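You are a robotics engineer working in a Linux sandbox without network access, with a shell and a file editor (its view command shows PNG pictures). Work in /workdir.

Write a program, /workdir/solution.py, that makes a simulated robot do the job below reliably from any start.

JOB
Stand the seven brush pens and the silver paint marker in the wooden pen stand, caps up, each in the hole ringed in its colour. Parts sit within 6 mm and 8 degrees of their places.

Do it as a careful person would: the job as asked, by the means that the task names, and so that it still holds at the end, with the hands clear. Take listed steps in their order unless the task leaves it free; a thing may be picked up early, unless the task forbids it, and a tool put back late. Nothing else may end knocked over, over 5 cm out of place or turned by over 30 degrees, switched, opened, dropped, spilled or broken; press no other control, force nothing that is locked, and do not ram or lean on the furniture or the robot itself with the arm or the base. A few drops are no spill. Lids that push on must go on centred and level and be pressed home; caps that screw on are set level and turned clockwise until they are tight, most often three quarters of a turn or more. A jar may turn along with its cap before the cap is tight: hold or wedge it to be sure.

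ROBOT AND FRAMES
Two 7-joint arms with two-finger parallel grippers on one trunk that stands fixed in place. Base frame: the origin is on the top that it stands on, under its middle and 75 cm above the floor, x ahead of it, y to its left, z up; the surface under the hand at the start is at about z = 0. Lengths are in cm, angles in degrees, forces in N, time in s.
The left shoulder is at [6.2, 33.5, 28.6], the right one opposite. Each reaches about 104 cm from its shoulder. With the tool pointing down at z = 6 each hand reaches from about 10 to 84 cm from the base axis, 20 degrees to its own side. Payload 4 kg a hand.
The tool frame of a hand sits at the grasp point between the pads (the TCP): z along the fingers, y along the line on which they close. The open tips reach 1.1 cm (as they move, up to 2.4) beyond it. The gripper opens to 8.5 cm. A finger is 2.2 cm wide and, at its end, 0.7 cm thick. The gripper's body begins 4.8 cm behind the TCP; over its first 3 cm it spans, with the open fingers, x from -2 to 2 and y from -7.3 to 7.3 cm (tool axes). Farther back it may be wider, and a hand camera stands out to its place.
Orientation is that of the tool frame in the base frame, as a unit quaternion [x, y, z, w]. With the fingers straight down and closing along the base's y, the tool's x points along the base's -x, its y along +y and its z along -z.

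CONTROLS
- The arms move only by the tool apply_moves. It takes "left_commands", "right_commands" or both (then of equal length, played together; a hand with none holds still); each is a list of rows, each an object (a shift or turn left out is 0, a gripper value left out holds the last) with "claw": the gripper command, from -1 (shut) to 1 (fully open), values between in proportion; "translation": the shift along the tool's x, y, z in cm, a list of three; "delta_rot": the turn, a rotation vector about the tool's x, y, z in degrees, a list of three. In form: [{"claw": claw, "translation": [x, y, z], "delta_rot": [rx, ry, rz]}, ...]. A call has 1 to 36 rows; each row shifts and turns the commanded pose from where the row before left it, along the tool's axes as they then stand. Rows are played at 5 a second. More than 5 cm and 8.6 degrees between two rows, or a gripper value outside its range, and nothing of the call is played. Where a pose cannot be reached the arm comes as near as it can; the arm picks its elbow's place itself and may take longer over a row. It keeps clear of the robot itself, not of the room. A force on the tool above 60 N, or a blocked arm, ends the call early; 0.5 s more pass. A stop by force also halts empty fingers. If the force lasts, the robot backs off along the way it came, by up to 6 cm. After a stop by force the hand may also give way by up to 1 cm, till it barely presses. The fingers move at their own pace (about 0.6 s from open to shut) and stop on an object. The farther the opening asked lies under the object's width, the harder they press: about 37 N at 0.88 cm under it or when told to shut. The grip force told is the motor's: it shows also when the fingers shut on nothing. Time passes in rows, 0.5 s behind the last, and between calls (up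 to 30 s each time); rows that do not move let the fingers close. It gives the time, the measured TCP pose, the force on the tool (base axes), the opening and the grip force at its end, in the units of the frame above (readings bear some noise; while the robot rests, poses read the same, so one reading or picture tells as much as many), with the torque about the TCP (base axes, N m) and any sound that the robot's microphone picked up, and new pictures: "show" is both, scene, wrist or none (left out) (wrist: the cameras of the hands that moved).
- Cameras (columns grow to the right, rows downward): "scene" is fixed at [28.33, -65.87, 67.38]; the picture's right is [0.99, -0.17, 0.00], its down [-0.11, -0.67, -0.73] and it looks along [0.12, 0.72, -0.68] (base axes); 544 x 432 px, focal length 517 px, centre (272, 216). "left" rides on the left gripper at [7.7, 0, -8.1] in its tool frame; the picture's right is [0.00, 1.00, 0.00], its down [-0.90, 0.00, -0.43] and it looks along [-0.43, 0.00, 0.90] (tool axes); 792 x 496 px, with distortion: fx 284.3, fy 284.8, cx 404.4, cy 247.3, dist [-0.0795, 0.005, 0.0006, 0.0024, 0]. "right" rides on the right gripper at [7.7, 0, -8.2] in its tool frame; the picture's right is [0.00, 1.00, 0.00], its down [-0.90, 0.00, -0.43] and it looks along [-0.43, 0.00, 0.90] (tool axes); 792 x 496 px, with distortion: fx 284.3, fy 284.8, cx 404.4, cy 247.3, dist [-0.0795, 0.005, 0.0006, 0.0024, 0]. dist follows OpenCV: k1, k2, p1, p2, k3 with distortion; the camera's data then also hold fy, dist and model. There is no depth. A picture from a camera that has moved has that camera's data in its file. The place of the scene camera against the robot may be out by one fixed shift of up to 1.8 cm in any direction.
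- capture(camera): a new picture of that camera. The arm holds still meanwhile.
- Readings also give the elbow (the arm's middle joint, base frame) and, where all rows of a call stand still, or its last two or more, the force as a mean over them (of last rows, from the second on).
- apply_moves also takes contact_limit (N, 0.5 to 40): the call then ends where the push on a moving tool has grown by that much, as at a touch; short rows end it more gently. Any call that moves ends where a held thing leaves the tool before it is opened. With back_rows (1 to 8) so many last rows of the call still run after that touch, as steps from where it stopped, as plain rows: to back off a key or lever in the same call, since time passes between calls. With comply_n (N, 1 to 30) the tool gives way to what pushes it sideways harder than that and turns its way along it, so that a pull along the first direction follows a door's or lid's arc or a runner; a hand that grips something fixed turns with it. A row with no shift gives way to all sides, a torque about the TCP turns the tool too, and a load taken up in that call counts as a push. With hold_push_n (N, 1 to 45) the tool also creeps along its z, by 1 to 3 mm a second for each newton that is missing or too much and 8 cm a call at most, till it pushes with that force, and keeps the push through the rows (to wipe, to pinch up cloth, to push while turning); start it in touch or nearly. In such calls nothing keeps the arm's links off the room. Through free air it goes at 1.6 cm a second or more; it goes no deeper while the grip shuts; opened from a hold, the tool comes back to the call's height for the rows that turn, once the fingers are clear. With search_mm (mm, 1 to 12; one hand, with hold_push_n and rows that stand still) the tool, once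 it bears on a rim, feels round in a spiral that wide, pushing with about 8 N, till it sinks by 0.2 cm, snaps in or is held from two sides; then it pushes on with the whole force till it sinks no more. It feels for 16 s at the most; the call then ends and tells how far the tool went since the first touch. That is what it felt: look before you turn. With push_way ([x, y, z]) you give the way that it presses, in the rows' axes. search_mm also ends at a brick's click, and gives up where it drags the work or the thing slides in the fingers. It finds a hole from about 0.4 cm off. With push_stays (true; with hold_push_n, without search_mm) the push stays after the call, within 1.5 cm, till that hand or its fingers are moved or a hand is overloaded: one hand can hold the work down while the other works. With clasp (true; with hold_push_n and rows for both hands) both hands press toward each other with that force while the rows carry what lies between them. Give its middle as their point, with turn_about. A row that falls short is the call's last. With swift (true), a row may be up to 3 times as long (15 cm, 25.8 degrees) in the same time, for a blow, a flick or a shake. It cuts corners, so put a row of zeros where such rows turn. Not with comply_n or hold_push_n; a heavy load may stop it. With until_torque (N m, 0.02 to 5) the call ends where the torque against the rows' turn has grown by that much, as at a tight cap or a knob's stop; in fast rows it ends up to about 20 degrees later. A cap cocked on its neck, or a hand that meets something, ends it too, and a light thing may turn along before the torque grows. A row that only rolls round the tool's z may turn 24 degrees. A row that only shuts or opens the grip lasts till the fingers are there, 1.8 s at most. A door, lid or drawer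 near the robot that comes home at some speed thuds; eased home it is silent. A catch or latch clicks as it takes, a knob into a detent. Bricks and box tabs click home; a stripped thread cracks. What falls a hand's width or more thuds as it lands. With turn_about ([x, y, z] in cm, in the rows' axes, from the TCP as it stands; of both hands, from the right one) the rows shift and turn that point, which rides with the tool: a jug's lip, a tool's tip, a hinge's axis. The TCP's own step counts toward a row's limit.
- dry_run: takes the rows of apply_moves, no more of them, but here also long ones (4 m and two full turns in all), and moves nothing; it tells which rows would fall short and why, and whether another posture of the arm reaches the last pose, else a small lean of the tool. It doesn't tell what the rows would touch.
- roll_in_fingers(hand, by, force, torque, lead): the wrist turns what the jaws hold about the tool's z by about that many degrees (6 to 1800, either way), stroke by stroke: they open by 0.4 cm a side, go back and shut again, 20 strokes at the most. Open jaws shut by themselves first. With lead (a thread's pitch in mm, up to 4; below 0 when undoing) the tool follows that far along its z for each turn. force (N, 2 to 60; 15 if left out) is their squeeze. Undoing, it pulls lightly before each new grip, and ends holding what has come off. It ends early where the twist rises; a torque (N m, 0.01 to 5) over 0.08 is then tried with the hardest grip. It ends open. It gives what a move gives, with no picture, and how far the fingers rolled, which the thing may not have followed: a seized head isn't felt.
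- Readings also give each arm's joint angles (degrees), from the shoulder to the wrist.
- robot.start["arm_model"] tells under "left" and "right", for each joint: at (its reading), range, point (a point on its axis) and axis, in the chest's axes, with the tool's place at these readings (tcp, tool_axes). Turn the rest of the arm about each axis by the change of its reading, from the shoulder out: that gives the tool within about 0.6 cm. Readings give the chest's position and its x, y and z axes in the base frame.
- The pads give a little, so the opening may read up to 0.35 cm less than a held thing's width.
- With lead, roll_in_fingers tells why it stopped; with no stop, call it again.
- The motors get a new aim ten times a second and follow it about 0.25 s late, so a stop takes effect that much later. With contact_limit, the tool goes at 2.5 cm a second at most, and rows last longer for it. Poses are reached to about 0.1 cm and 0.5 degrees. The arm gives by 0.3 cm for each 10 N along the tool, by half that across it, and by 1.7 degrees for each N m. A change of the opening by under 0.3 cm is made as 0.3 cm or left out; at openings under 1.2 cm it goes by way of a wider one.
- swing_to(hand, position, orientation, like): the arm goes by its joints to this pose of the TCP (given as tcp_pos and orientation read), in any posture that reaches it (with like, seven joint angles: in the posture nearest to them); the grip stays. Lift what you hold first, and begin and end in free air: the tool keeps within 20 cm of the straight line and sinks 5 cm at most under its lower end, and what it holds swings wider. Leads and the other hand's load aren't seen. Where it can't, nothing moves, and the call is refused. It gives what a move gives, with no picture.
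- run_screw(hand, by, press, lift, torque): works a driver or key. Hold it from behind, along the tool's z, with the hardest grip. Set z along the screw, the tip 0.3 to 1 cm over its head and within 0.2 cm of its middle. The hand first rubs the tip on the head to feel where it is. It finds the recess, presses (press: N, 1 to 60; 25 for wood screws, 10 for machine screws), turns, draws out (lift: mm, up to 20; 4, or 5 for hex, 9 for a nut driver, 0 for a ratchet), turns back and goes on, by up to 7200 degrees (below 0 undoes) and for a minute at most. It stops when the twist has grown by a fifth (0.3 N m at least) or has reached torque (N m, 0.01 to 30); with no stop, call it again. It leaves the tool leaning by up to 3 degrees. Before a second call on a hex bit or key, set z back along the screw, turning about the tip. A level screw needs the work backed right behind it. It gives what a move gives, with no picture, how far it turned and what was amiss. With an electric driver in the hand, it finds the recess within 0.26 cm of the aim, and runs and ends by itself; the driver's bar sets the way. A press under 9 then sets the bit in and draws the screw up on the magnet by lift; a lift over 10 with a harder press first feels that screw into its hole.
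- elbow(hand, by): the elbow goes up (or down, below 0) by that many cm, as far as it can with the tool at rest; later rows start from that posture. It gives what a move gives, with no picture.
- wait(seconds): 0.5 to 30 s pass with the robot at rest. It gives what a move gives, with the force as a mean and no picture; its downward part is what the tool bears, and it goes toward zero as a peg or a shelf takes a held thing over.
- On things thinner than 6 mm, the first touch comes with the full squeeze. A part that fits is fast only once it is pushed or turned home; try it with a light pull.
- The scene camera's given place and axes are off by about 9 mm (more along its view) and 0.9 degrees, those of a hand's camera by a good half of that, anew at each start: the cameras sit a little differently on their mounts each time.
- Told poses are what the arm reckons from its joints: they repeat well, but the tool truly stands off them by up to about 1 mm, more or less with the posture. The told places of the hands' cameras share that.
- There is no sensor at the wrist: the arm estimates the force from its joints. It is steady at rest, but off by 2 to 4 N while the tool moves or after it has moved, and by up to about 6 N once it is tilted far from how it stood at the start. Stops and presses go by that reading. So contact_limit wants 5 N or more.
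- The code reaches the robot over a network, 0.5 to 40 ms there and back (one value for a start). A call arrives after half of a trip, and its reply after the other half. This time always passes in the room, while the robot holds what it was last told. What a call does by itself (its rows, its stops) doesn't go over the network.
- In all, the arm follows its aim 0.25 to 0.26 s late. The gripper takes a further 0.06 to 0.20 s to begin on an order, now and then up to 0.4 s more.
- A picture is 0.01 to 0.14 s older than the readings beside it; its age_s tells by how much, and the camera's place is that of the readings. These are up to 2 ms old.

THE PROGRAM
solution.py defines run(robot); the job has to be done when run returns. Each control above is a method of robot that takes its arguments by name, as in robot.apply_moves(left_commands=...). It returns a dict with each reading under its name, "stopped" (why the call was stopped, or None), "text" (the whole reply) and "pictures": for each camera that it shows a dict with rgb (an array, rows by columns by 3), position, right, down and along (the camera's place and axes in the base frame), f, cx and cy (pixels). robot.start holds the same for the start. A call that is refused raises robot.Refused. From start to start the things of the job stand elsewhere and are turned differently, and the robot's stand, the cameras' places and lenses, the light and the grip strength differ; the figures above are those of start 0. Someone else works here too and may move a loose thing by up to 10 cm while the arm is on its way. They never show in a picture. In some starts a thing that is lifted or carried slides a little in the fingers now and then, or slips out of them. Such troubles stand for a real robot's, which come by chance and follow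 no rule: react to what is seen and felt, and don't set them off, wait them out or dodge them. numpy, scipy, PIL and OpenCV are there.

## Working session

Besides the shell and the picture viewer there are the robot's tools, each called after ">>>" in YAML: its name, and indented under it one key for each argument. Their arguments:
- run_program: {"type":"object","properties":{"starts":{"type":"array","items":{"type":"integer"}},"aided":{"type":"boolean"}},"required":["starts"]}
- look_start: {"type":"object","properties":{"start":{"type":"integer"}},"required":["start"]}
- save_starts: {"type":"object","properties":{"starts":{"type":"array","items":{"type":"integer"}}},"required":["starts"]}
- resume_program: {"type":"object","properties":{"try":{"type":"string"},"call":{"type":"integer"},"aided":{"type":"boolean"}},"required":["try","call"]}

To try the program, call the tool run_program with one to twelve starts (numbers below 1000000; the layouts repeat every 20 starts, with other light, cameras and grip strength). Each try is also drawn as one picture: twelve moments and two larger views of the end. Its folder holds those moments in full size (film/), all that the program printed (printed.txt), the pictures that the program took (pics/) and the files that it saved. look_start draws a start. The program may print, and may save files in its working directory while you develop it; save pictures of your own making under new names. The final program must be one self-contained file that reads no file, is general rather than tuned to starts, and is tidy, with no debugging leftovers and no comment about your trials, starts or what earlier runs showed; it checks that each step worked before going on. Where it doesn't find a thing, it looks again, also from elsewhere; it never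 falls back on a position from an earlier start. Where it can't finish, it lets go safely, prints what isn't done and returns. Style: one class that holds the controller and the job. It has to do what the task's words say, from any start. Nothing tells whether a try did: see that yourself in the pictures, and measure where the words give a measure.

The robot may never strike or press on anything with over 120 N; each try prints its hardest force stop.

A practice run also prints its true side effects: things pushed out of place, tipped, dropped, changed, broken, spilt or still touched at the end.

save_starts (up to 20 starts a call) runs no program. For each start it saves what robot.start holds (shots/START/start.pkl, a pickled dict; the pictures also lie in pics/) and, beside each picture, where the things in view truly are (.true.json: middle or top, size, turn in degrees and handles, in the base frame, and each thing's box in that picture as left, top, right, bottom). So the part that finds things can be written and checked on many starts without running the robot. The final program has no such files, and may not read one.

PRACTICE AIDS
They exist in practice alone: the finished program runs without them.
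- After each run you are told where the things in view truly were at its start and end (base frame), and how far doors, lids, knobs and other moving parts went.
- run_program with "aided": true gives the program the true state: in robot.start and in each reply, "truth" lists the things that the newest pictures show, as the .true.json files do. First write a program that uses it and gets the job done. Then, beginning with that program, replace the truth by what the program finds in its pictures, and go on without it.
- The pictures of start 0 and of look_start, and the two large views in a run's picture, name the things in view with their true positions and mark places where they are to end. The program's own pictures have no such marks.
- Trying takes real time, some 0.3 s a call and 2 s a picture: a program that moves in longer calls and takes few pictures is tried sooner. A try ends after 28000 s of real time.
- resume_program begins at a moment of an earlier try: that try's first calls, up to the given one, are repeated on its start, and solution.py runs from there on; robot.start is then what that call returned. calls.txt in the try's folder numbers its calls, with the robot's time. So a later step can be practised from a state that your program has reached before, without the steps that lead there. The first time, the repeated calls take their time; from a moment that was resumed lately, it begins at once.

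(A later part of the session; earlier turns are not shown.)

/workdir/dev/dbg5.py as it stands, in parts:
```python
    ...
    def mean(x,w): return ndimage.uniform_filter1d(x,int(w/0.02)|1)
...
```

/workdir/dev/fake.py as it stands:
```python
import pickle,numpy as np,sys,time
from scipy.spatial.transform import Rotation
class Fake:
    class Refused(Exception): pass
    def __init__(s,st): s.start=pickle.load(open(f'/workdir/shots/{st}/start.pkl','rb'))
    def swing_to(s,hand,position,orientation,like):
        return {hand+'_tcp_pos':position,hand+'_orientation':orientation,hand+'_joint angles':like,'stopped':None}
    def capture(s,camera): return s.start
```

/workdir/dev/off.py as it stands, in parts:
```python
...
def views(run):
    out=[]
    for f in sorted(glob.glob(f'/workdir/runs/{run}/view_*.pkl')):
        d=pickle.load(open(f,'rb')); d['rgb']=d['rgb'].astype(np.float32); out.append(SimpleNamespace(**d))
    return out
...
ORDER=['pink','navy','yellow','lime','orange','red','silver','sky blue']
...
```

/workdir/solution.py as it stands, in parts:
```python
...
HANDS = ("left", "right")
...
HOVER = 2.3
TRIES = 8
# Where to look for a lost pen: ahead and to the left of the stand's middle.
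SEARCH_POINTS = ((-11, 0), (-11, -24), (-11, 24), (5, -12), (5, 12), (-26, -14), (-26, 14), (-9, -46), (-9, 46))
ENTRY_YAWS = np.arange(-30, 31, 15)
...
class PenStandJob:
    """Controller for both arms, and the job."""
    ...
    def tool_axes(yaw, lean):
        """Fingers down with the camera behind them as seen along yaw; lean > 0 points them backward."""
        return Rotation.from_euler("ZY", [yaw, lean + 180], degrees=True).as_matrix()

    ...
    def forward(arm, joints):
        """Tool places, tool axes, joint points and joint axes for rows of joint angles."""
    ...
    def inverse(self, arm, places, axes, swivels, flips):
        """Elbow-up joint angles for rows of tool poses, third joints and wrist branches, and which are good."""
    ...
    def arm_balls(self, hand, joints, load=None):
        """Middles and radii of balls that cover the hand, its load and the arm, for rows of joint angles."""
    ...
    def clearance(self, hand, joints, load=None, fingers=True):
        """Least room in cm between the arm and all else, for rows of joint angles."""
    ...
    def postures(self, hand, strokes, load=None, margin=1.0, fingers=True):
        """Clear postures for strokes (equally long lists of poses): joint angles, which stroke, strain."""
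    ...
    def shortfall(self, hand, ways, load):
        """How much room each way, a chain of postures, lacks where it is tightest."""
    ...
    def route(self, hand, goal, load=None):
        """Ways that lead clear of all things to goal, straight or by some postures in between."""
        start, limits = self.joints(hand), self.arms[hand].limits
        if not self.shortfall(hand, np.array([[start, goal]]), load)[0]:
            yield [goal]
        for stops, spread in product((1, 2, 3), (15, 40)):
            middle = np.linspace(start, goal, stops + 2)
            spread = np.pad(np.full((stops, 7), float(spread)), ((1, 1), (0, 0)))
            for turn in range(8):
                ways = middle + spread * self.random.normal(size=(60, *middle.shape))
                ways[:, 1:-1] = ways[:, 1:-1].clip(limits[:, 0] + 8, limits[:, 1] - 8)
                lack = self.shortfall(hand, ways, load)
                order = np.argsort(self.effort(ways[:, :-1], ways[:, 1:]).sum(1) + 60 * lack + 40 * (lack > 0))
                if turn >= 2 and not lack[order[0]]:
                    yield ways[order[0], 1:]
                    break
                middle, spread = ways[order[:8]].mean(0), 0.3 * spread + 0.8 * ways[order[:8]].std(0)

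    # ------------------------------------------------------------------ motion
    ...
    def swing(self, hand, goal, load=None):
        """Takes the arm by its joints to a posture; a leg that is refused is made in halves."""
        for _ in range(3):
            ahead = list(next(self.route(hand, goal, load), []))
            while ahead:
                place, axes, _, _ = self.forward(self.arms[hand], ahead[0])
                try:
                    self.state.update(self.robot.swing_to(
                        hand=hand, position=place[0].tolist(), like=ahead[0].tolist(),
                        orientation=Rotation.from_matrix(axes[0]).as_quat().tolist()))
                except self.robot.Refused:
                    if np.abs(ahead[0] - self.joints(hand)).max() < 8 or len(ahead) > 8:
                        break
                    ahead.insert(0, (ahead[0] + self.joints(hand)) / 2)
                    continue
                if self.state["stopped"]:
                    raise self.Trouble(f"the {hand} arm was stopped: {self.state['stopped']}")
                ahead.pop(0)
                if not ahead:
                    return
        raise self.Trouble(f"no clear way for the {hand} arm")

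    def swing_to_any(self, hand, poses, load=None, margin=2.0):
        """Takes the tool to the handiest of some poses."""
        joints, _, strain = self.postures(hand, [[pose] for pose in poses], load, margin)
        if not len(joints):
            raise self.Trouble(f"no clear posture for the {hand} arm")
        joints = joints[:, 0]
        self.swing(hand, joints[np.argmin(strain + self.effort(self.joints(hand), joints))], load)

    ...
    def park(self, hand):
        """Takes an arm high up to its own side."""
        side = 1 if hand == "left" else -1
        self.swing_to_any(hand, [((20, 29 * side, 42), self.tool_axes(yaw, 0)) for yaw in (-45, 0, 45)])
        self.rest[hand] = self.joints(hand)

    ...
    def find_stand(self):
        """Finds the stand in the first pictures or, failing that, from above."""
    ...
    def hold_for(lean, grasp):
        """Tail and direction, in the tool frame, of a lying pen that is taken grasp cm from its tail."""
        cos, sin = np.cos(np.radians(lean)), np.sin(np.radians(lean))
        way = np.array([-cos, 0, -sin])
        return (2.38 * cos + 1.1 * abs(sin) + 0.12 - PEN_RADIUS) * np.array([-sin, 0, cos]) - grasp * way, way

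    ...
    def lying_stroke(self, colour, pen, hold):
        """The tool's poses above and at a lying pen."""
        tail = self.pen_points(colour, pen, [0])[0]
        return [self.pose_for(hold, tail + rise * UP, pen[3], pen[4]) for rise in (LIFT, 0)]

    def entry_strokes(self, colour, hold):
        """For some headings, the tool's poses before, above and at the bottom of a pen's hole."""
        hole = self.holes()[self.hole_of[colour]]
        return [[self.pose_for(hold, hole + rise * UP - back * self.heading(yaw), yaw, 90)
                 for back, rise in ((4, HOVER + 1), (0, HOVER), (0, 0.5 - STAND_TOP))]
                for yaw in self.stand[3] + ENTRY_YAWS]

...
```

```bash
cd /workdir; awk '$2>418 && $2<510' runs/013_start106/calls.txt | cut -c1-200; for d in runs/013_* runs/014_*; do awk -v d=$d '{if($2-p>9 && $4=="swing_to")print d,$0,$2-p; p=$2}' $d/calls.txt; done | cut -c1-160
```

```text
178 419.5 s swing_to
179 419.5 s capture
180 423.3 s swing_to
181 428.0 s swing_to
182 428.0 s capture
183 429.0 s apply_moves
184 431.3 s apply_moves
185 433.4 s apply_moves
186 434.5 s apply_moves
187 435.6 s apply_moves
188 477.5 s swing_to
189 482.5 s swing_to
190 486.0 s swing_to
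191 489.6 s swing_to
192 492.1 s swing_to
193 494.4 s swing_to
194 498.2 s swing_to
195 499.7 s apply_moves
196 499.7 s capture
197 501.1 s apply_moves
198 506.8 s apply_moves
199 507.7 s apply_moves
200 509.0 s apply_moves
runs/013_start101 31 65.6 s swing_to 9.1
runs/013_start104 167 380.7 s swing_to 9.5
runs/013_start106 91 222.8 s swing_to 13.9
runs/013_start106 117 292.1 s swing_to 9.5
runs/013_start106 188 477.5 s swing_to 41.9
```

```bash
cd /workdir/dev; export OMP_NUM_THREADS=1 OPENBLAS_NUM_THREADS=1; cat > dbg20.py <<'E'
from off import *
from core import *
import time
V=views('013_start106')
for i in (37,38): print(V[i].hand,V[i].joints,V[i].tool[0])
class J(PenStandJob):
    def grip(s,h,w): return w
j=J(fake.Fake(6)); j.find_stand(); j.hole_of={c:i for i,c in enumerate(ORDER)}; j.stand=V[37].stand
j.barred=set(ORDER)-{'pink'}; j.pens={'pink':V[37].info['pens']['pink']}
for h in HANDS:
    for lean,g in ((25,8.2),(15,6.6),(30,8.2)):
        hold=j.hold_for(lean,g)
        p,_,s=j.postures(h,[j.lying_stroke('pink',j.pens['pink'],hold)],None,0.5,False)
        e,w,es=j.postures(h,j.entry_strokes('pink',hold),None,0.3,False)
        print(h,lean,g,len(p),len(e))
        if lean==25:
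            for a,b in zip(p,s): print('  pick',a[0].round(),round(b))
            for k in np.argsort(es)[:8]: print('  end',e[k,0].round(),ENTRY_YAWS[w[k]],round(es[k]))
E
python dbg20.py
```

```text
left [ 58.4  68.9 -15.4  35.5  -8.5  86.4 114.7] [ 25.11 -28.96   8.73]
left [ 70.3  52.8 -12.9  97.  103.7  63.5  35.9] [ 42.91 -22.49  14.58]
left 25 8.2 12 12
  pick [ 52.  73. -45.  34.  19.  88. 105.] 27
  pick [  52.   73.  -45.   34. -161.  -88.  -75.] 132
  pick [ 55.  71. -30.  35.   5.  87. 110.] 18
  pick [ 59.  69. -15.  35.  -9.  87. 115.] 9
  pick [ 62.  68.   0.  35. -22.  88. 120.] 0
  pick [ 62.  68.   0.  35. 158. -88. -60.] 89
  pick [ 66.  68.  15.  36. -35.  91. 124.] 9
  pick [ 66.  68.  15.  36. 145. -91. -56.] 32
  pick [ 70.  69.  30.  36. -48.  94. 127.] 28
  pick [ 70.  69.  30.  36. 132. -94. -53.] 28
  pick [ 74.  71.  45.  37. -62.  98. 130.] 58
  pick [ 74.  71.  45.  37. 118. -98. -50.] 58
  end [ 66.  46. -15. 115. 124.  61.  24.] -30 9
  end [ 73.  51. -15. 100. 101.  67.  35.] -15 9
  end [ 64.  54. -30. 100. 107.  78.  37.] -15 18
  end [ 56.  50. -30. 115. 126.  70.  31.] -30 18
  end [  56.   60.  -45.  100.  -67.  -89. -139.] -15 27
  end [ 47.  56. -45. 115. 128.  80.  39.] -30 27
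  end [ 56.  60. -45. 100. 113.  89.  41.] -15 27
  end [  47.   56.  -45.  115.  -52.  -80. -141.] -30 33
left 15 6.6 5 0
left 30 8.2 13 6
right 25 8.2 9 4
  pick [-25.  37. -45. 127.  23.  53. 144.] 95
  pick [ -25.   37.  -45.  127. -157.  -53.  -36.] 163
  pick [-15.  32. -30. 127.  13.  50. 156.] 150
  pick [ -15.   32.  -30.  127. -167.  -50.  -24.] 205
  pick [ -4.  30. -15. 128.   4.  48. 167.] 199
  pick [  30.   30.   30.  129.  -18.   51. -164.] 207
  pick [ 30.  30.  30. 129. 162. -51.  16.] 195
  pick [  40.   34.   45.  129.  -26.   55. -154.] 167
  pick [ 40.  34.  45. 129. 154. -55.  26.] 171
  end [ 71.  41.   0. 137.  79.  65.   2.] -30 159
  end [ 60.  43. -15. 137.  80.  75.  -0.] -30 164
  end [ 49.  46. -30. 136.  80.  86.  -2.] -30 169
  end [ 39.  53. -45. 136.  81.  99.  -5.] -30 241
right 15 6.6 0 0
right 30 8.2 9 0
```

```bash
cd /workdir/dev; export OMP_NUM_THREADS=1 OPENBLAS_NUM_THREADS=1; cat >> dbg20.py <<'E'
print('----')
j.active='left'
hold=j.hold_for(25,8.2); tail,way=hold
load=np.array([(*(tail + along * way), 0.9) for along in np.arange(0.6, 14, 1.6)])
a=V[37].joints; b=V[38].joints
e,w,es=j.postures('left',j.entry_strokes('pink',hold),None,0.3,False)
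b=e[np.argmin(np.abs(e[:,1]-b).max(1)),0]
print(a,b,'rest',j.rest)
path=np.linspace(a,b,13)
P,R,_,_=j.forward(j.arms['left'],path)
print(np.column_stack([P,j.clearance('left',path,load),j.clearance('left',path)]))
j.state['left_joint angles']=a
for s in range(4):
    j.random=np.random.default_rng(s); t=time.process_time(); r=next(j.route('left',b,load),None); print(time.process_time()-t,r)
E
python dbg20.py | sed -n '/----/,$p'
```

```text
----
[ 58.4  68.9 -15.4  35.5  -8.5  86.4 114.7] [ 73.06  50.72 -15.   100.4  101.04  67.34  34.78] rest {'left': array([ 15.56, -22.88,   0.  , 102.64,  -0.01, 100.24, 119.43]), 'right': array([-17.38, -24.25, -15.  , 102.22,  -6.21, 101.23, 137.43])}
[[ 25.1  -29.04   8.79   3.62   5.09]
 [ 26.57 -25.58   6.5    1.11   2.6 ]
 [ 28.46 -22.25   5.05  -1.37   1.  ]
 [ 30.66 -19.28   4.39  -2.98   0.28]
 [ 33.04 -16.84   4.47  -3.74   0.35]
 [ 35.44 -15.08   5.17  -3.72  -0.09]
 [ 37.69 -14.08   6.37  -3.04  -0.14]
 [ 39.61 -13.86   7.93  -1.82   0.55]
 [ 41.02 -14.39   9.67  -1.15   0.91]
 [ 41.77 -15.59  11.45  -0.93   0.4 ]
 [ 41.74 -17.29  13.13   0.     0.21]
 [ 40.84 -19.32  14.57   0.37   0.92]
 [ 39.03 -21.46  15.68   0.99   0.99]]
7.351228633000001 [[ 58.91  12.31  16.17  83.88   4.82  89.81 152.92]
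 [ 35.53 -16.43  -9.26  69.05  58.03   6.64 102.62]
 [ 73.06  50.72 -15.   100.4  101.04  67.34  34.78]]
7.207538445000001 [[ 47.3   -1.69  11.98  48.26  48.02 109.   167.  ]
 [ 29.63 -16.59 -26.84  83.49  87.61  68.02  48.9 ]
 [ 73.06  50.72 -15.   100.4  101.04  67.34  34.78]]
9.022912155999999 [[ 44.37  38.32  -7.51  93.24  -0.71  95.86  91.87]
 [ 52.7   33.55  -9.04  75.76  35.41 103.61  87.47]
 [ 58.12  23.54 -22.73 102.01  39.85  65.83  70.36]
 [ 73.06  50.72 -15.   100.4  101.04  67.34  34.78]]
14.038704627000001 None
```

```bash
cd /workdir/dev; export OMP_NUM_THREADS=1 OPENBLAS_NUM_THREADS=1; cat >> dbg20.py <<'E'
print('====')
arm=j.arms['left']
def raised(q,shifts):
    P,R,_,_=j.forward(arm,q); n=len(shifts)
    J_,ok=j.inverse(arm,P+shifts,np.repeat(R,n,0),np.full(n,q[2]),np.full(n,q[5]<0))
    return J_[ok]
S=np.array([(x,0,z) for x in (0,-5) for z in (4,8,14,20)],float)
A,B=raised(a,S),raised(b,S)
print(A.round(),B.round(),j.clearance('left',A,load),j.clearance('left',B,load),sep='\n')
ways=np.array([[a,p,q,b] for p in A for q in B]); t=time.process_time()
print(j.shortfall('left',ways,load).reshape(len(A),-1),time.process_time()-t)
mid,rad=j.arm_balls('left',b,load)
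E
python dbg20.py | sed -n '/====/,$p'
```

```text
====
[[ 59.  67. -15.  32.  -9.  91. 113.]
 [ 59.  66. -15.  27.  -9.  97. 112.]
 [ 61.  67. -15.  13. -10. 109. 108.]
 [ 61.  62. -15.  43. -10.  84. 111.]
 [ 62.  61. -15.  39. -10.  89. 109.]
 [ 63.  60. -15.  30. -11.  99. 106.]]
[[ 73.  46. -15. 100.  98.  66.  40.]
 [ 73.  42. -15.  99.  94.  66.  46.]
 [ 73.  36. -15.  96.  89.  65.  55.]
 [ 73.  31. -15.  92.  83.  66.  66.]
 [ 79.  46. -15. 101.  93.  70.  39.]
 [ 79.  41. -15. 100.  90.  69.  44.]
 [ 79.  35. -15.  97.  85.  69.  54.]
 [ 79.  30. -15.  92.  81.  70.  64.]]
[ 3.6   2.94 -0.6  -1.4  -1.4  -4.55]
[ 0.42  0.37  0.82 -1.37 -2.71 -2.45 -2.84 -3.53]
[[ 6.38  8.19  9.64 11.35  7.78  9.95 11.07 11.77]
 [ 7.87  9.14 10.93 11.83  9.68 11.34 12.2  11.48]
 [ 9.83 10.65 12.35 10.89 11.34 11.76 11.9  12.13]
 [ 7.23  8.48  9.45 10.83  8.56  9.94 10.6  12.27]
 [ 8.74  9.24 10.98 11.91 10.4  10.87 12.28 12.44]
 [10.24 11.36 12.12 11.23 12.16 11.71 11.71 11.55]] 0.24128047399999986
```

```bash
cd /workdir/dev; export OMP_NUM_THREADS=1 OPENBLAS_NUM_THREADS=1; python - <<'E'
import cv2,numpy as np,glob
ims=[cv2.resize(cv2.imread(f'/workdir/shots/{s}/pics/000_scene.png'),(544,432)) for s in (10,2,3,9,14,17)]
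cv2.imwrite('/workdir/pics/scn.png',np.vstack([np.hstack(ims[:3]),np.hstack(ims[3:])]))
E
```

```text
(no output)
```

View /workdir/pics/scn.png

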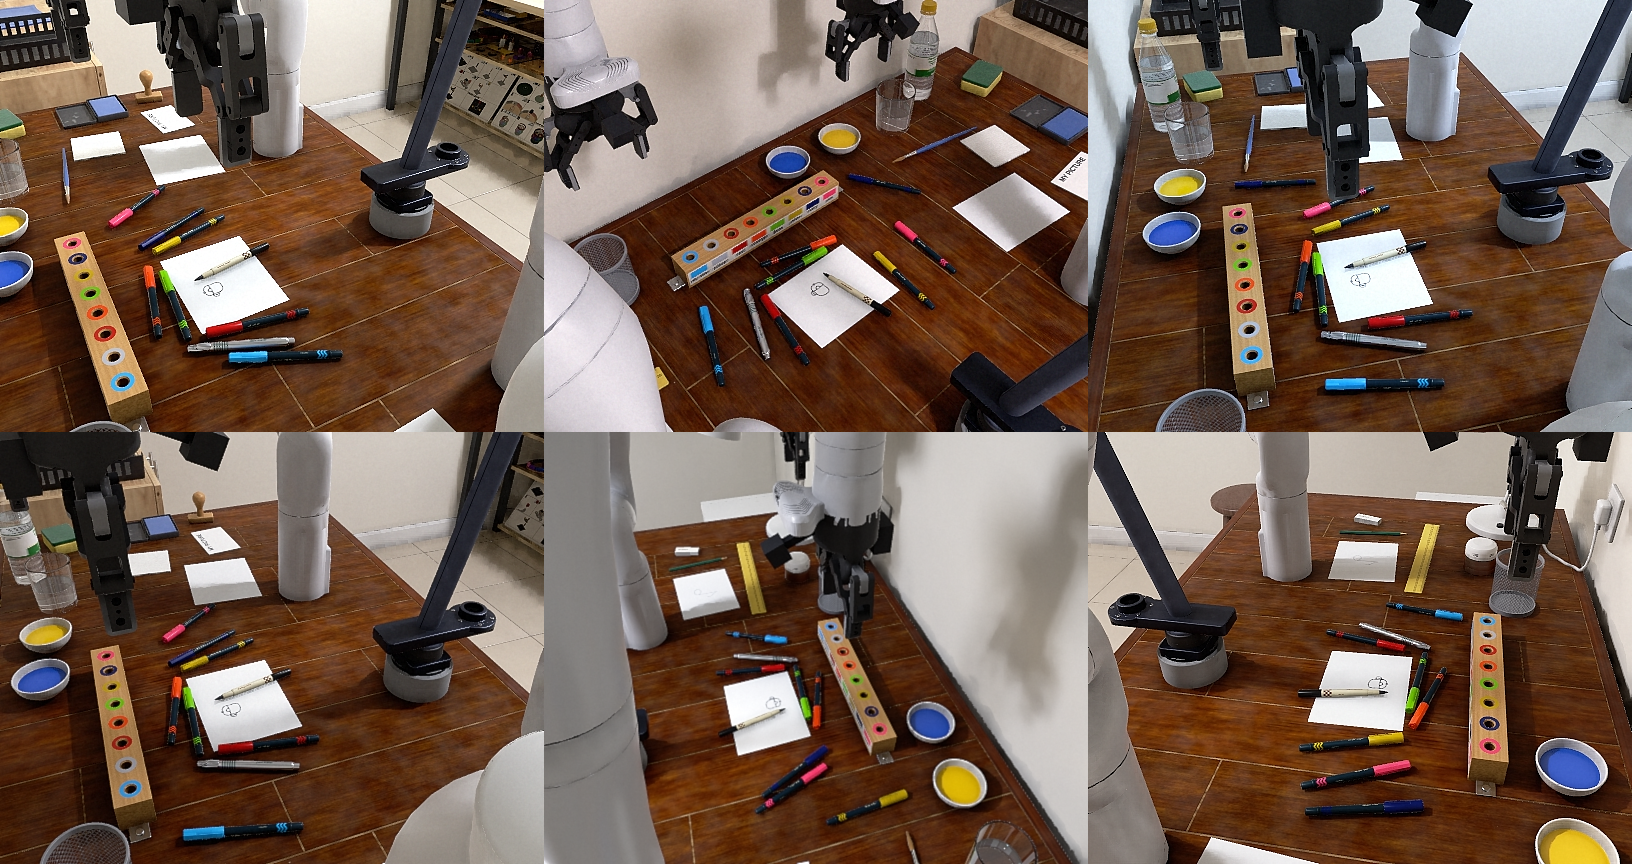

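```bash
cd /workdir/dev; export OMP_NUM_THREADS=1 OPENBLAS_NUM_THREADS=1; cp core.py core_v1.py; python - <<'E'
s=open('core.py').read()
s=s.replace('''        side = 1 if hand == "left" else -1
        self.swing_to_any(hand, [((20, 29 * side, 42), self.tool_axes(yaw, 0)) for yaw in (-45, 0, 45)])
''','''        self.swing_to_any(hand, [(PARKING[hand], self.tool_axes(yaw, 0)) for yaw in (-45, 0, 45)])
''')
s=s.replace('''TRIES = 8
''','''TRIES = 8
PARKING = {"left": (20, 29, 42), "right": (17, -44, 42)}
''')
s=s.replace('''        """Ways that lead clear of all things to goal, straight or by some postures in between."""''','''        """A chain of postures that leads clear of all things to goal; empty if none is found."""''')
s=s.replace('''            yield [goal]
''','''            return [goal]
''')
s=s.replace('''                    yield ways[order[0], 1:]
                    break
                middle, spread = ways[order[:8]].mean(0), 0.3 * spread + 0.8 * ways[order[:8]].std(0)
''','''                    return list(ways[order[0], 1:])
                middle, spread = ways[order[:8]].mean(0), 0.3 * spread + 0.8 * ways[order[:8]].std(0)
        return []
''')
s=s.replace('''list(next(self.route(hand, goal, load), []))''','''self.route(hand, goal, load)''')
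open('core.py','w').write(s)
p=open('plan20.py').read()
p=p.replace('''    def grip(s,h,w): return w
''','''    def grip(s,h,w): return w
    def route(s,h,g,load=None):
        t=time.process_time(); r=PenStandJob.route(s,h,g,load); t=time.process_time()-t
        if t>3 or not r: print('   slow route',h,load is not None,round(t),len(r))
        return r
''').replace("j.find_stand(); j.hole_of","j.find_stand(); print({h:j.rest[h].round() for h in HANDS}) if st==0 else 0; j.hole_of")
open('plan20.py','w').write(p)
E
(python plan20.py 0 1 2 3 4 5 6 7 8 9 > /tmp/pa.txt 2>&1 &) ; python plan20.py 10 11 12 13 14 15 16 17 18 19 > /tmp/pb.txt 2>&1; sleep 20; cat /tmp/pa.txt /tmp/pb.txt | sed -E 's/ 25 8\.2//g; s/ g[0-9]\.[0-9]//g'
```

```text
{'left': array([ 15., -23.,   0., 103.,  -0., 100., 120.]), 'right': array([-45., -22.,   0., 102.,   0., 100., -90.])}
0 [45. -4.] 11 pin:l y0 c194 | sil:l y30 c206 | sky:r y0 c229 g11.4 | nav:l y0 c190 | lim:l y15 c270 | ora:l y15 c228 | yel:l y15 c159 g21.3 | red:l y30 c191
1 [50.  1.] 11 sky:r 20 8.2 y0 c237 | nav:l y30 c174 | sil:r y-15 c228 | pin:l 30 8.2 y30 c161 | lim:r y-15 c232 | ora:r y0 c178 | yel:l y30 c158 g21.3 | red:l y30 c189
2 [49.  1.] 12 sky:r y0 c232 | nav:l y15 c186 g10.4 | sil:l y30 c231 | lim:r y-15 c233 | ora:r y0 c180 g10.3 | red:r y-15 c172 g20.9 | pin:l y0 c181 | yel:l y30 c163
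3 [44.  5.] 11 sil:r y0 c245 | sky:r y15 c186 | pin:l y15 c168 | lim:r y-15 c233 | ora:r y-15 c227 | yel:l y30 c166 g12.6 | nav:l 20 8.2 y15 c213 g36.1 | red:l y30 c218
4 [45. -9.] 11 sil:r y-30 c212 | yel:r y-30 c323 | sky:r y-15 c172 | lim:r y-30 c336 | ora:l y15 c291 | red:l y30 c183 g23.5 | nav:l y-15 c238 | pin:l y-15 c182
5 [50.  6.] 11 sky:r y15 c248 | pin:l 25 7.4 y30 c168 | sil:r y0 c237 | nav:l y30 c142 | lim:r 20 8.2 y0 c220 | ora:r 20 8.2 y0 c181 | yel:l y30 c149 g21.3 | red:l y30 c200
6 [ 45. -10.] 11 nav:l y-15 c193 | lim:l 25 7.4 y0 c295 | ora:l y15 c240 | yel:l y0 c173 | red:l y15 c187 | sky:r y-15 c278 | sil:r y-30 c170 g31.0 | pin:l y-15 c197
7 [49.  1.] 10 pin:l 30 7.4 y30 c185 | sil:r y-15 c179 | sky:r y0 c165 | nav:l y15 c166 | lim:r y-15 c232 | ora:r y0 c178 | yel:l y30 c158 g21.4 | red:l y30 c184
8 [50.  1.] 12 sil:r y-15 c222 | nav:l y15 c170 | pin:l y0 c184 g12.9 | sky:r y-30 c201 g10.7 | yel:l y30 c158 | red:l y30 c185 | lim:l y30 c290 | ora:r y0 c213
9 [45. -5.] 11 sil:l y30 c200 | sky:r y-15 c226 g12.9 | nav:l y0 c188 | lim:l y15 c278 | ora:l y15 c232 | yel:l y0 c179 | pin:l y-15 c175 g31.6 | red:l y30 c193
10 [50.  1.] 11 nav:l y30 c141 | ora:r y-30 c228 | lim:r 20 8.2 y-15 c198 | pin:l 25 7.4 y30 c157 g12.5 | yel:l y30 c136 g21.3 | red:l y30 c187 | sil:r y-15 c302 | sky:r y0 c163
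11 [50. 11.] 13 ora:l y30 c199 | sky:r y15 c284 | sil:r y15 c196 | nav:l y30 c153 | lim:r 20 8.2 y0 c204 | yel:l y30 c161 | red:r y-30 c210 g30.0 | pin:l y30 c146
12 [45. -5.] 11 nav:l y0 c189 | sky:r y-15 c217 | lim:r 25 7.4 y-30 c302 | ora:l y15 c285 | yel:l y0 c171 | pin:l y-15 c179 g32.4 | sil:l y30 c250 | red:l y30 c195
13 [45.  6.] 10 sky:NONE | sil:r y0 c240 | lim:r 20 8.2 y-15 c203 | ora:r 20 8.2 y-15 c203 | yel:r y-30 c198 | red:r y0 c167 g25.3 | nav:r y-30 c280 | pin:r y-30 c208
14 [45.  6.] 11 sil:r y0 c245 | lim:r 20 8.2 y-15 c196 | ora:l y30 c212 g10.0 | sky:r y15 c239 | yel:l y30 c184 | red:l y30 c213 g23.5 | nav:l y15 c247 | pin:l y15 c158
15 [45.  6.] 11 sil:r y0 c226 | sky:r y15 c178 | nav:l y15 c193 g13.0 | lim:r y-15 c233 | ora:r 20 8.2 y-15 c201 | yel:l y30 c170 | red:l y30 c212 g25.4 | pin:l y15 c156
16 [45. -4.] 12 pin:l y-15 c194 | sil:l y30 c210 | nav:l y0 c176 | sky:r y-15 c213 | lim:r 25 7.4 y-30 c304 | ora:l y15 c285 | yel:l y0 c172 g21.3 | red:l y30 c193
17 [44.  0.] 11 sky:r 25 7.4 y0 c263 | pin:l y0 c193 | sil:l 25 7.4 y30 c232 | nav:l 30 8.2 y15 c186 g10.6 | lim:l y15 c264 | ora:l y30 c226 | yel:l y15 c164 g21.4 | red:l y30 c204
18 [50.  1.] 12 nav:l y30 c145 | sil:r y-30 c209 | yel:l y30 c143 | sky:r y-30 c196 g11.3 | pin:l y30 c143 g11.5 | red:l y30 c186 | lim:r 30 8.2 y-15 c237 | ora:r 30 8.2 y0 c161
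19 [49.  1.] 11 sil:r y-15 c225 | sky:r y0 c163 | lim:r y-15 c200 | ora:r y0 c179 | yel:r y-30 c234 | red:r y-15 c161 g24.2 | nav:l y15 c234 | pin:l y0 c168
```

```bash
cd /workdir; sed -i 's/for yaw in (-45, 0, 45)\])/for yaw in range(-90, 91, 45)])/' dev/core.py; grep -n "PARKING" dev/core.py; cat dev/core.py dev/t4.py > solution.py; python -c "import solution"
```

```text
25:PARKING = {"left": (20, 29, 42), "right": (17, -44, 42)}
307:        self.swing_to_any(hand, [(PARKING[hand], self.tool_axes(yaw, 0)) for yaw in range(-90, 91, 45)])
```

>>> run_program:
  starts: [314,315,316,317,318,319,304,306]
  aided: true

```text
start 314: the program ran to its end; ended at 425 s after 199 calls; force stops 0; side effects: none; picture: runs/015_start314/film.png
truly, at the start (base frame, cm): sky blue brush pen middle [28.8, 25.3, 0.6], turned -118.0 degrees; paint marker middle [29.6, 18.2, 0.6], turned -112.0 degrees; red brush pen middle [25.8, 15.6, 0.6], turned -99.0 degrees; orange brush pen middle [37.5, 5.0, 0.6], turned 161.0 degrees; lime brush pen middle [34.9, 7.7, 0.6], turned 175.0 degrees; yellow brush pen middle [38.1, -19.6, 0.6], turned -86.0 degrees; navy brush pen middle [28.8, -10.1, 0.6], turned -66.0 degrees; pink brush pen middle [27.4, -12.9, 0.6], turned -69.0 degrees; dial middle [44.0, 45.0, 4.8], turned to 0.0 degrees (shut 0.0, open 355.0); pen pot middle [50.0, 32.0, 4.9], turned -90.0 degrees; orange pen cap middle [35.9, 0.1, 0.7], turned 161.0 degrees; navy pen cap middle [33.5, -7.9, 0.7], turned -66.0 degrees; lime pen cap middle [34.6, 2.6, 0.6], turned 175.0 degrees; pink pen cap middle [32.2, -11.2, 0.7], turned -69.0 degrees; kitchen timer middle [44.0, 45.0, 1.7], turned -80.0 degrees; desk lamp plug middle [66.3, 47.0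, 13.0], turned -90.0 degrees
truly, at the end (base frame, cm): sky blue brush pen middle [44.9, 20.0, 7.1], turned -74.0 degrees; paint marker middle [45.0, 16.0, 6.9], turned -87.0 degrees; red brush pen middle [45.0, 12.0, 7.1], turned -59.0 degrees; orange brush pen middle [45.0, 8.0, 7.1], turned -104.0 degrees; lime brush pen middle [45.0, 4.0, 7.1], turned -104.0 degrees; yellow brush pen middle [44.9, -0.1, 7.1], turned -60.0 degrees; navy brush pen middle [45.0, -4.1, 7.1], turned -75.0 degrees; pink brush pen middle [45.0, -8.1, 7.1], turned 8.0 degrees; sky blue pen cap middle [44.9, 20.1, 12.3], turned -74.0 degrees; paint marker cap middle [45.0, 16.0, 12.6], turned -87.0 degrees; red pen cap middle [45.1, 11.9, 12.3], turned -59.0 degrees; title board middle [16.5, -51.0, 0.1], turned -84.0 degrees; blank sheet middle [20.0, -32.5, 0.0], its own corners [[14.2, -23.6, 0.0], [12.7, -40.3, 0.0], [25.8, -41.4, 0.0], [27.3, -24.7, 0.0]], 100% lying open; orange pen cap middle [45.0, 8.1, 12.3], turned -104.0 degrees; canvas board middle [33.5, -45.0, 0.2], turned -97.0 degrees; pencil sketch middle [20.5, 45.0, 0.0], its own corners [[13.3, 52.9, 0.0], [14.5, 36.2, 0.0], [27.7, 37.1, 0.0], [26.5, 53.8, 0.0]], 100% lying open
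truly, parts that move: dial turns from 0 (shut) to 355 (open) degrees: 0 at the start, 0 to 0 on the way, 0 at the end
Trouble: the pink pen isn't where it was.
All eight pens stand in their holes.
 421.4

start 315: the program ran to its end; ended at 397 s after 194 calls; force stops 0; side effects: none; picture: runs/015_start315/film.png
truly, at the start (base frame, cm): sky blue brush pen middle [28.8, 21.1, 0.6], turned -115.0 degrees; paint marker middle [31.8, 26.2, 0.6], turned -140.0 degrees; red brush pen middle [25.8, 15.6, 0.6], turned -99.0 degrees; orange brush pen middle [37.1, 4.5, 0.6], turned 164.0 degrees; lime brush pen middle [34.9, 7.7, 0.6], turned 175.0 degrees; yellow brush pen middle [26.9, -7.2, 0.6], turned -73.0 degrees; navy brush pen middle [38.0, -20.6, 0.6], turned -85.0 degrees; pink brush pen middle [23.9, -14.2, 0.6], turned -55.0 degrees; pen pot middle [50.0, 32.0, 4.9], turned -90.0 degrees; orange pen cap middle [35.8, -0.4, 0.7], turned 164.0 degrees; yellow pen cap middle [31.8, -5.7, 0.7], turned -73.0 degrees; lime pen cap middle [34.6, 2.6, 0.6], turned 175.0 degrees; dial middle [44.0, 45.0, 4.8], turned to 0.0 degrees (shut 0.0, open 355.0); pink pen cap middle [28.2, -11.3, 0.7], turned -55.0 degrees; desk lamp plug middle [66.3, 47.0, 13.0], turned -90.0 degrees; drawing marker middle [25.4, 2.8, 0.6], turned -79.0 degrees
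truly, at the end (base frame, cm): sky blue brush pen middle [45.0, 20.0, 7.1], turned -75.0 degrees; paint marker middle [45.0, 16.0, 6.9], turned -91.0 degrees; red brush pen middle [45.0, 12.1, 7.1], turned -89.0 degrees; orange brush pen middle [45.0, 8.0, 7.1], turned -105.0 degrees; lime brush pen middle [45.0, 4.3, 7.1], turned -105.0 degrees; yellow brush pen middle [45.3, 0.0, 7.1], turned -61.0 degrees; navy brush pen middle [45.0, -4.0, 7.1], turned -120.0 degrees; pink brush pen middle [45.0, -8.0, 7.1], turned -74.0 degrees; sky blue pen cap middle [45.0, 20.0, 12.3], turned -75.0 degrees; paint marker cap middle [45.0, 16.1, 12.6], turned -91.0 degrees; red pen cap middle [45.0, 12.0, 12.3], turned -89.0 degrees; title board middle [16.5, -51.0, 0.1], turned -84.0 degrees; blank sheet middle [20.0, -32.5, 0.0], its own corners [[14.2, -23.6, 0.0], [12.7, -40.3, 0.0], [25.8, -41.4, 0.0], [27.3, -24.7, 0.0]], 100% lying open; orange pen cap middle [45.0, 8.0, 12.3], turned -105.0 degrees; canvas board middle [33.5, -45.0, 0.2], turned -97.0 degrees; pencil sketch middle [20.5, 45.0, 0.0], its own corners [[13.3, 52.9, 0.0], [14.5, 36.2, 0.0], [27.7, 37.1, 0.0], [26.5, 53.8, 0.0]], 100% lying open
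truly, parts that move: dial turns from 0 (shut) to 355 (open) degrees: 0 at the start, 0 to 0 on the way, 0 at the end
All eight pens stand in their holes.
 393.6

start 316: the program ran to its end; ended at 391 s after 181 calls; force stops 0; side effects: none; picture: runs/015_start316/film.png
truly, at the start (base frame, cm): sky blue brush pen middle [28.9, 15.0, 0.6], turned -130.0 degrees; paint marker middle [29.6, 8.2, 0.6], turned -112.0 degrees; red brush pen middle [25.8, 5.6, 0.6], turned -99.0 degrees; orange brush pen middle [37.1, -5.5, 0.6], turned 164.0 degrees; lime brush pen middle [34.9, -2.3, 0.6], turned 175.0 degrees; yellow brush pen middle [26.9, -17.2, 0.6], turned -73.0 degrees; navy brush pen middle [28.8, -20.1, 0.6], turned -66.0 degrees; pink brush pen middle [30.8, -25.0, 0.6], turned -59.0 degrees; dish of blue paint middle [55.0, -18.0, 1.5], turned -90.0 degrees; dish of yellow paint middle [54.0, -30.5, 1.5], turned -90.0 degrees; pen pot middle [50.0, 22.0, 4.9], turned -90.0 degrees; pink pen cap middle [35.3, -22.4, 0.7], turned -59.0 degrees; navy pen cap middle [33.5, -17.9, 0.7], turned -66.0 degrees; dial middle [44.0, 35.0, 4.8], turned to 0.0 degrees (shut 0.0, open 355.0); sky blue pen cap middle [32.9, 11.8, 0.6], turned -130.0 degrees; orange pen cap middle [35.8, -10.4, 0.7], turned 164.0 degrees
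truly, at the end (base frame, cm): sky blue brush pen middle [44.9, 10.0, 7.1], turned -104.0 degrees; paint marker middle [45.0, 6.0, 6.9], turned -60.0 degrees; red brush pen middle [45.0, 1.9, 7.1], turned -59.0 degrees; orange brush pen middle [44.9, -2.0, 7.1], turned -74.0 degrees; lime brush pen middle [45.3, -6.1, 7.1], turned -75.0 degrees; yellow brush pen middle [44.9, -10.0, 7.1], turned -88.0 degrees; navy brush pen middle [45.1, -14.0, 7.1], turned -90.0 degrees; pink brush pen middle [45.0, -18.1, 7.1], turned -89.0 degrees; blank sheet middle [20.0, -42.5, 0.0], its own corners [[14.2, -33.6, 0.0], [12.7, -50.3, 0.0], [25.8, -51.4, 0.0], [27.3, -34.7, 0.0]], 100% lying open; pencil sketch middle [20.5, 35.0, 0.0], its own corners [[13.3, 42.9, 0.0], [14.5, 26.2, 0.0], [27.7, 27.1, 0.0], [26.5, 43.8, 0.0]], 100% lying open; sky blue pen cap middle [45.0, 10.1, 12.3], turned -104.0 degrees; dial middle [44.0, 35.0, 4.8], turned to 0.0 degrees (shut 0.0, open 355.0); paint marker cap middle [45.0, 6.1, 12.6], turned -60.0 degrees; ruler middle [32.5, 39.0, 0.2], turned -93.0 degrees
truly, parts that move: dial turns from 0 (shut) to 355 (open) degrees: 0 at the start, 0 to 0 on the way, 0 at the end
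All eight pens stand in their holes.
 387.9

start 317: the program ran to its end; ended at 427 s after 187 calls; force stops 0; side effects: none; picture: runs/015_start317/film.png
truly, at the start (base frame, cm): sky blue brush pen middle [33.7, 21.7, 0.6], turned -100.0 degrees; paint marker middle [29.6, 13.2, 0.6], turned -112.0 degrees; red brush pen middle [24.8, 11.2, 0.6], turned -102.0 degrees; orange brush pen middle [37.1, -0.5, 0.6], turned 164.0 degrees; lime brush pen middle [34.9, 2.7, 0.6], turned 175.0 degrees; yellow brush pen middle [26.9, -12.2, 0.6], turned -73.0 degrees; navy brush pen middle [30.3, -22.3, 0.6], turned -77.0 degrees; pink brush pen middle [28.5, -17.6, 0.6], turned -66.0 degrees; pen pot middle [50.0, 27.0, 4.9], turned -90.0 degrees; desk lamp plug middle [66.3, 42.0, 13.0], turned -90.0 degrees; dial middle [44.0, 40.0, 4.8], turned to 0.0 degrees (shut 0.0, open 355.0); sky blue pen cap middle [38.8, 20.9, 0.6], turned -100.0 degrees; kitchen timer middle [44.0, 40.0, 1.7], turned -80.0 degrees; navy pen cap middle [35.3, -21.2, 0.7], turned -77.0 degrees; pink pen cap middle [33.2, -15.5, 0.7], turned -66.0 degrees; dish of blue paint middle [55.0, -13.0, 1.5], turned -90.0 degrees
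truly, at the end (base frame, cm): sky blue brush pen middle [44.7, 15.0, 7.1], turned -90.0 degrees; paint marker middle [45.0, 11.0, 6.9], turned -60.0 degrees; red brush pen middle [45.2, 6.8, 7.1], turned -104.0 degrees; orange brush pen middle [45.0, 3.0, 7.1], turned -103.0 degrees; lime brush pen middle [45.0, -1.0, 7.1], turned -119.0 degrees; yellow brush pen middle [44.8, -4.8, 7.1], turned -74.0 degrees; navy brush pen middle [44.9, -9.0, 7.1], turned -76.0 degrees; pink brush pen middle [45.0, -13.0, 7.1], turned -88.0 degrees; sky blue pen cap middle [44.5, 15.1, 12.3], turned -90.0 degrees; paint marker cap middle [45.0, 11.1, 12.6], turned -60.0 degrees; blank sheet middle [20.0, -37.5, 0.0], its own corners [[14.2, -28.6, 0.0], [12.7, -45.3, 0.0], [25.8, -46.4, 0.0], [27.3, -29.7, 0.0]], 100% lying open; pencil sketch middle [20.5, 40.0, 0.0], its own corners [[13.3, 47.9, 0.0], [14.5, 31.2, 0.0], [27.7, 32.1, 0.0], [26.5, 48.8, 0.0]], 100% lying open; title board middle [16.5, -56.0, 0.1], turned -84.0 degrees; red pen cap middle [45.4, 6.5, 12.2], turned -104.0 degrees
truly, parts that move: dial turns from 0 (shut) to 355 (open) degrees: 0 at the start, 0 to 0 on the way, 0 at the end
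All eight pens stand in their holes.
 421.9

start 318: the program ran to its end; ended at 394 s after 186 calls; force stops 0; side effects: none; picture: runs/015_start318/film.png
truly, at the start (base frame, cm): sky blue brush pen middle [34.8, 22.4, 0.6], turned -123.0 degrees; paint marker middle [34.6, 13.2, 0.6], turned -112.0 degrees; red brush pen middle [30.8, 10.6, 0.6], turned -99.0 degrees; orange brush pen middle [42.2, 0.7, 0.6], turned 170.0 degrees; lime brush pen middle [39.9, 2.7, 0.6], turned 175.0 degrees; yellow brush pen middle [33.6, -11.3, 0.6], turned -75.0 degrees; navy brush pen middle [41.0, -22.9, 0.6], turned -57.0 degrees; pink brush pen middle [33.5, -17.6, 0.6], turned -66.0 degrees; pen pot middle [55.0, 27.0, 4.9], turned -90.0 degrees; dial middle [49.0, 40.0, 4.8], turned to 0.0 degrees (shut 0.0, open 355.0); sky blue pen cap middle [39.2, 19.7, 0.6], turned -123.0 degrees; pink pen cap middle [38.2, -15.5, 0.7], turned -66.0 degrees; navy pen cap middle [45.3, -20.1, 0.7], turned -57.0 degrees; yellow pen cap middle [38.6, -9.9, 0.7], turned -75.0 degrees; desk lamp plug middle [71.3, 42.0, 13.0], turned -90.0 degrees; kitchen timer middle [49.0, 40.0, 1.7], turned -80.0 degrees
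truly, at the end (base frame, cm): sky blue brush pen middle [50.1, 15.0, 7.1], turned -123.0 degrees; paint marker middle [50.0, 10.9, 6.9], turned -105.0 degrees; orange brush pen middle [50.0, 3.0, 7.1], turned -89.0 degrees; lime brush pen middle [50.0, -1.0, 7.1], turned -120.0 degrees; yellow brush pen middle [50.0, -4.7, 7.1], turned -59.0 degrees; navy brush pen middle [50.1, -9.0, 7.1], turned -59.0 degrees; pink brush pen middle [50.0, -13.1, 7.1], turned -60.0 degrees; blank sheet middle [25.0, -37.5, 0.0], its own corners [[19.2, -28.6, 0.0], [17.7, -45.3, 0.0], [30.8, -46.4, 0.0], [32.3, -29.7, 0.0]], 100% lying open; pencil sketch middle [25.5, 40.0, 0.0], its own corners [[18.3, 47.9, 0.0], [19.5, 31.2, 0.0], [32.7, 32.1, 0.0], [31.5, 48.8, 0.0]], 100% lying open; title board middle [21.5, -56.0, 0.1], turned -84.0 degrees; sky blue pen cap middle [50.1, 15.1, 12.3], turned -123.0 degrees
truly, parts that move: dial turns from 0 (shut) to 355 (open) degrees: 0 at the start, 0 to 0 on the way, 0 at the end
All eight pens stand in their holes.
 389.9

start 319: the program ran to its end; ended at 428 s after 220 calls; force stops 0; side effects: none; picture: runs/015_start319/film.png
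truly, at the start (base frame, cm): sky blue brush pen middle [33.9, 16.1, 0.6], turned -115.0 degrees; paint marker middle [38.9, 18.8, 0.6], turned -110.0 degrees; red brush pen middle [28.6, 10.6, 0.6], turned -98.0 degrees; orange brush pen middle [42.1, -0.5, 0.6], turned 164.0 degrees; lime brush pen middle [39.9, 2.7, 0.6], turned 175.0 degrees; yellow brush pen middle [40.6, -23.9, 0.6], turned -87.0 degrees; navy brush pen middle [33.8, -15.1, 0.6], turned -66.0 degrees; pink brush pen middle [33.5, -17.6, 0.6], turned -66.0 degrees; navy pen cap middle [38.5, -12.9, 0.7], turned -66.0 degrees; pink pen cap middle [38.2, -15.5, 0.7], turned -66.0 degrees; orange pen cap middle [40.8, -5.4, 0.7], turned 164.0 degrees; lime pen cap middle [39.6, -2.4, 0.6], turned 175.0 degrees; yellow pen cap middle [45.8, -23.5, 0.7], turned -87.0 degrees; dish of blue paint middle [60.0, -13.0, 1.5], turned -90.0 degrees; drawing marker middle [30.4, -2.2, 0.6], turned -79.0 degrees; cartoon sheet middle [32.0, 0.0, 0.0], its own corners [[25.3, 8.1, 0.0], [25.4, -8.6, 0.0], [38.8, -8.1, 0.0], [38.5, 8.6, 0.0]], 100% lying open
truly, at the end (base frame, cm): sky blue brush pen middle [50.0, 15.0, 7.1], turned -120.0 degrees; paint marker middle [50.0, 11.0, 6.9], turned -122.0 degrees; red brush pen middle [49.7, 7.0, 7.1], turned -120.0 degrees; orange brush pen middle [50.0, 3.2, 7.1], turned -120.0 degrees; lime brush pen middle [50.1, -1.0, 7.1], turned -120.0 degrees; yellow brush pen middle [50.0, -5.0, 7.1], turned -120.0 degrees; navy brush pen middle [50.0, -9.0, 7.1], turned -60.0 degrees; pink brush pen middle [50.2, -13.2, 7.1], turned 20.0 degrees; blank sheet middle [25.0, -37.5, 0.0], its own corners [[19.2, -28.6, 0.0], [17.7, -45.3, 0.0], [30.8, -46.4, 0.0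], [32.3, -29.7, 0.0]], 100% lying open; pencil sketch middle [25.5, 40.0, 0.0], its own corners [[18.3, 47.9, 0.0], [19.5, 31.2, 0.0], [32.7, 32.1, 0.0], [31.5, 48.8, 0.0]], 100% lying open; title board middle [21.5, -56.0, 0.1], turned -84.0 degrees; sky blue pen cap middle [50.1, 15.1, 12.3], turned -120.0 degrees
truly, parts that move: dial turns from 0 (shut) to 355 (open) degrees: 0 at the start, 0 to 0 on the way, 0 at the end
Trouble: the pink pen isn't where it was.
All eight pens stand in their holes.
 423.1

start 304: the program ran to its end; ended at 450 s after 202 calls; force stops 0; side effects: none; picture: runs/015_start304/film.png
truly, at the start (base frame, cm): sky blue brush pen middle [28.8, 6.1, 0.6], turned -115.0 degrees; paint marker middle [31.4, 10.8, 0.6], turned -132.0 degrees; red brush pen middle [25.8, 0.6, 0.6], turned -99.0 degrees; orange brush pen middle [37.1, -10.5, 0.6], turned 164.0 degrees; lime brush pen middle [34.9, -7.3, 0.6], turned 175.0 degrees; yellow brush pen middle [38.2, -32.6, 0.6], turned -83.0 degrees; navy brush pen middle [28.8, -25.1, 0.6], turned -66.0 degrees; pink brush pen middle [28.5, -27.6, 0.6], turned -66.0 degrees; pen pot middle [50.0, 17.0, 4.9], turned -90.0 degrees; pink pen cap middle [33.2, -25.5, 0.7], turned -66.0 degrees; navy pen cap middle [33.5, -22.9, 0.7], turned -66.0 degrees; desk lamp plug middle [66.3, 32.0, 13.0], turned -90.0 degrees; yellow pen cap middle [43.3, -31.9, 0.7], turned -83.0 degrees; paint marker cap middle [35.6, 7.1, 0.6], turned -132.0 degrees; orange pen cap middle [35.8, -15.4, 0.7], turned 164.0 degrees; sky blue pen cap middle [33.5, 4.0, 0.6], turned -115.0 degrees
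truly, at the end (base frame, cm): orange brush pen middle [45.0, -7.0, 7.1], turned -74.0 degrees; lime brush pen middle [45.0, -11.0, 7.1], turned -88.0 degrees; yellow brush pen middle [44.7, -15.0, 7.1], turned -119.0 degrees; navy brush pen middle [44.9, -19.0, 7.1], turned -104.0 degrees; pink brush pen middle [45.0, -23.0, 7.1], turned -44.0 degrees; blank sheet middle [20.0, -47.5, 0.0], its own corners [[14.1, -38.6, 0.0], [12.7, -55.3, 0.0], [25.8, -56.4, 0.0], [27.3, -39.7, 0.0]], 100% lying open
truly, parts that move: dial turns from 0 (shut) to 355 (open) degrees: 0 at the start, 0 to 0 on the way, 0 at the end
Trouble: the pink pen isn't where it was.
All eight pens stand in their holes.
 445.7

start 306: the program ran to its end; ended at 442 s after 186 calls; force stops 0; side effects: none; picture: runs/015_start306/film.png
truly, at the start (base frame, cm): sky blue brush pen middle [28.8, 6.1, 0.6], turned -115.0 degrees; paint marker middle [29.6, 3.2, 0.6], turned -112.0 degrees; red brush pen middle [25.8, 0.6, 0.6], turned -99.0 degrees; orange brush pen middle [37.1, -10.5, 0.6], turned 164.0 degrees; lime brush pen middle [34.9, -7.3, 0.6], turned 175.0 degrees; yellow brush pen middle [26.9, -22.2, 0.6], turned -73.0 degrees; navy brush pen middle [35.4, -31.1, 0.6], turned -43.0 degrees; pink brush pen middle [23.5, -28.9, 0.6], turned -89.0 degrees; pen pot middle [50.0, 17.0, 4.9], turned -90.0 degrees; dish of yellow paint middle [54.0, -35.5, 1.5], turned -90.0 degrees; lid middle [57.0, -62.0, 21.0], turned -90.0 degrees; rinsing glass middle [52.0, -49.0, 4.6], turned -90.0 degrees; desk lamp plug middle [66.3, 32.0, 13.0], turned -90.0 degrees; dish of blue paint middle [55.0, -23.0, 1.5], turned -90.0 degrees; dial middle [44.0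, 30.0, 4.8], turned to 0.0 degrees (shut 0.0, open 355.0); water bottle middle [57.0, -62.0, 10.7], turned -90.0 degrees
truly, at the end (base frame, cm): orange brush pen middle [45.0, -7.0, 7.1], turned -74.0 degrees; lime brush pen middle [44.9, -10.9, 7.1], turned -89.0 degrees; yellow brush pen middle [45.0, -15.0, 7.1], turned -90.0 degrees; navy brush pen middle [45.0, -19.0, 7.1], turned -107.0 degrees; pink brush pen middle [44.9, -23.0, 7.1], turned -104.0 degrees; pencil sketch middle [20.5, 30.0, 0.0], its own corners [[13.3, 37.9, 0.0], [14.5, 21.2, 0.0], [27.7, 22.1, 0.0], [26.5, 38.8, 0.0]], 100% lying open; blank sheet middle [20.0, -47.5, 0.0], its own corners [[14.1, -38.6, 0.0], [12.7, -55.3, 0.0], [25.8, -56.4, 0.0], [27.3, -39.7, 0.0]], 100% lying open; graphite pencil middle [20.5, 42.5, 0.3], turned -84.0 degrees; ruler middle [32.5, 34.0, 0.2], turned -93.0 degrees; dial middle [44.0, 30.0, 4.8], turned to 0.0 degrees (shut 0.0, open 355.0)
truly, parts that move: dial turns from 0 (shut) to 355 (open) degrees: 0 at the start, 0 to 0 on the way, 0 at the end
All eight pens stand in their holes.
 437.1
```

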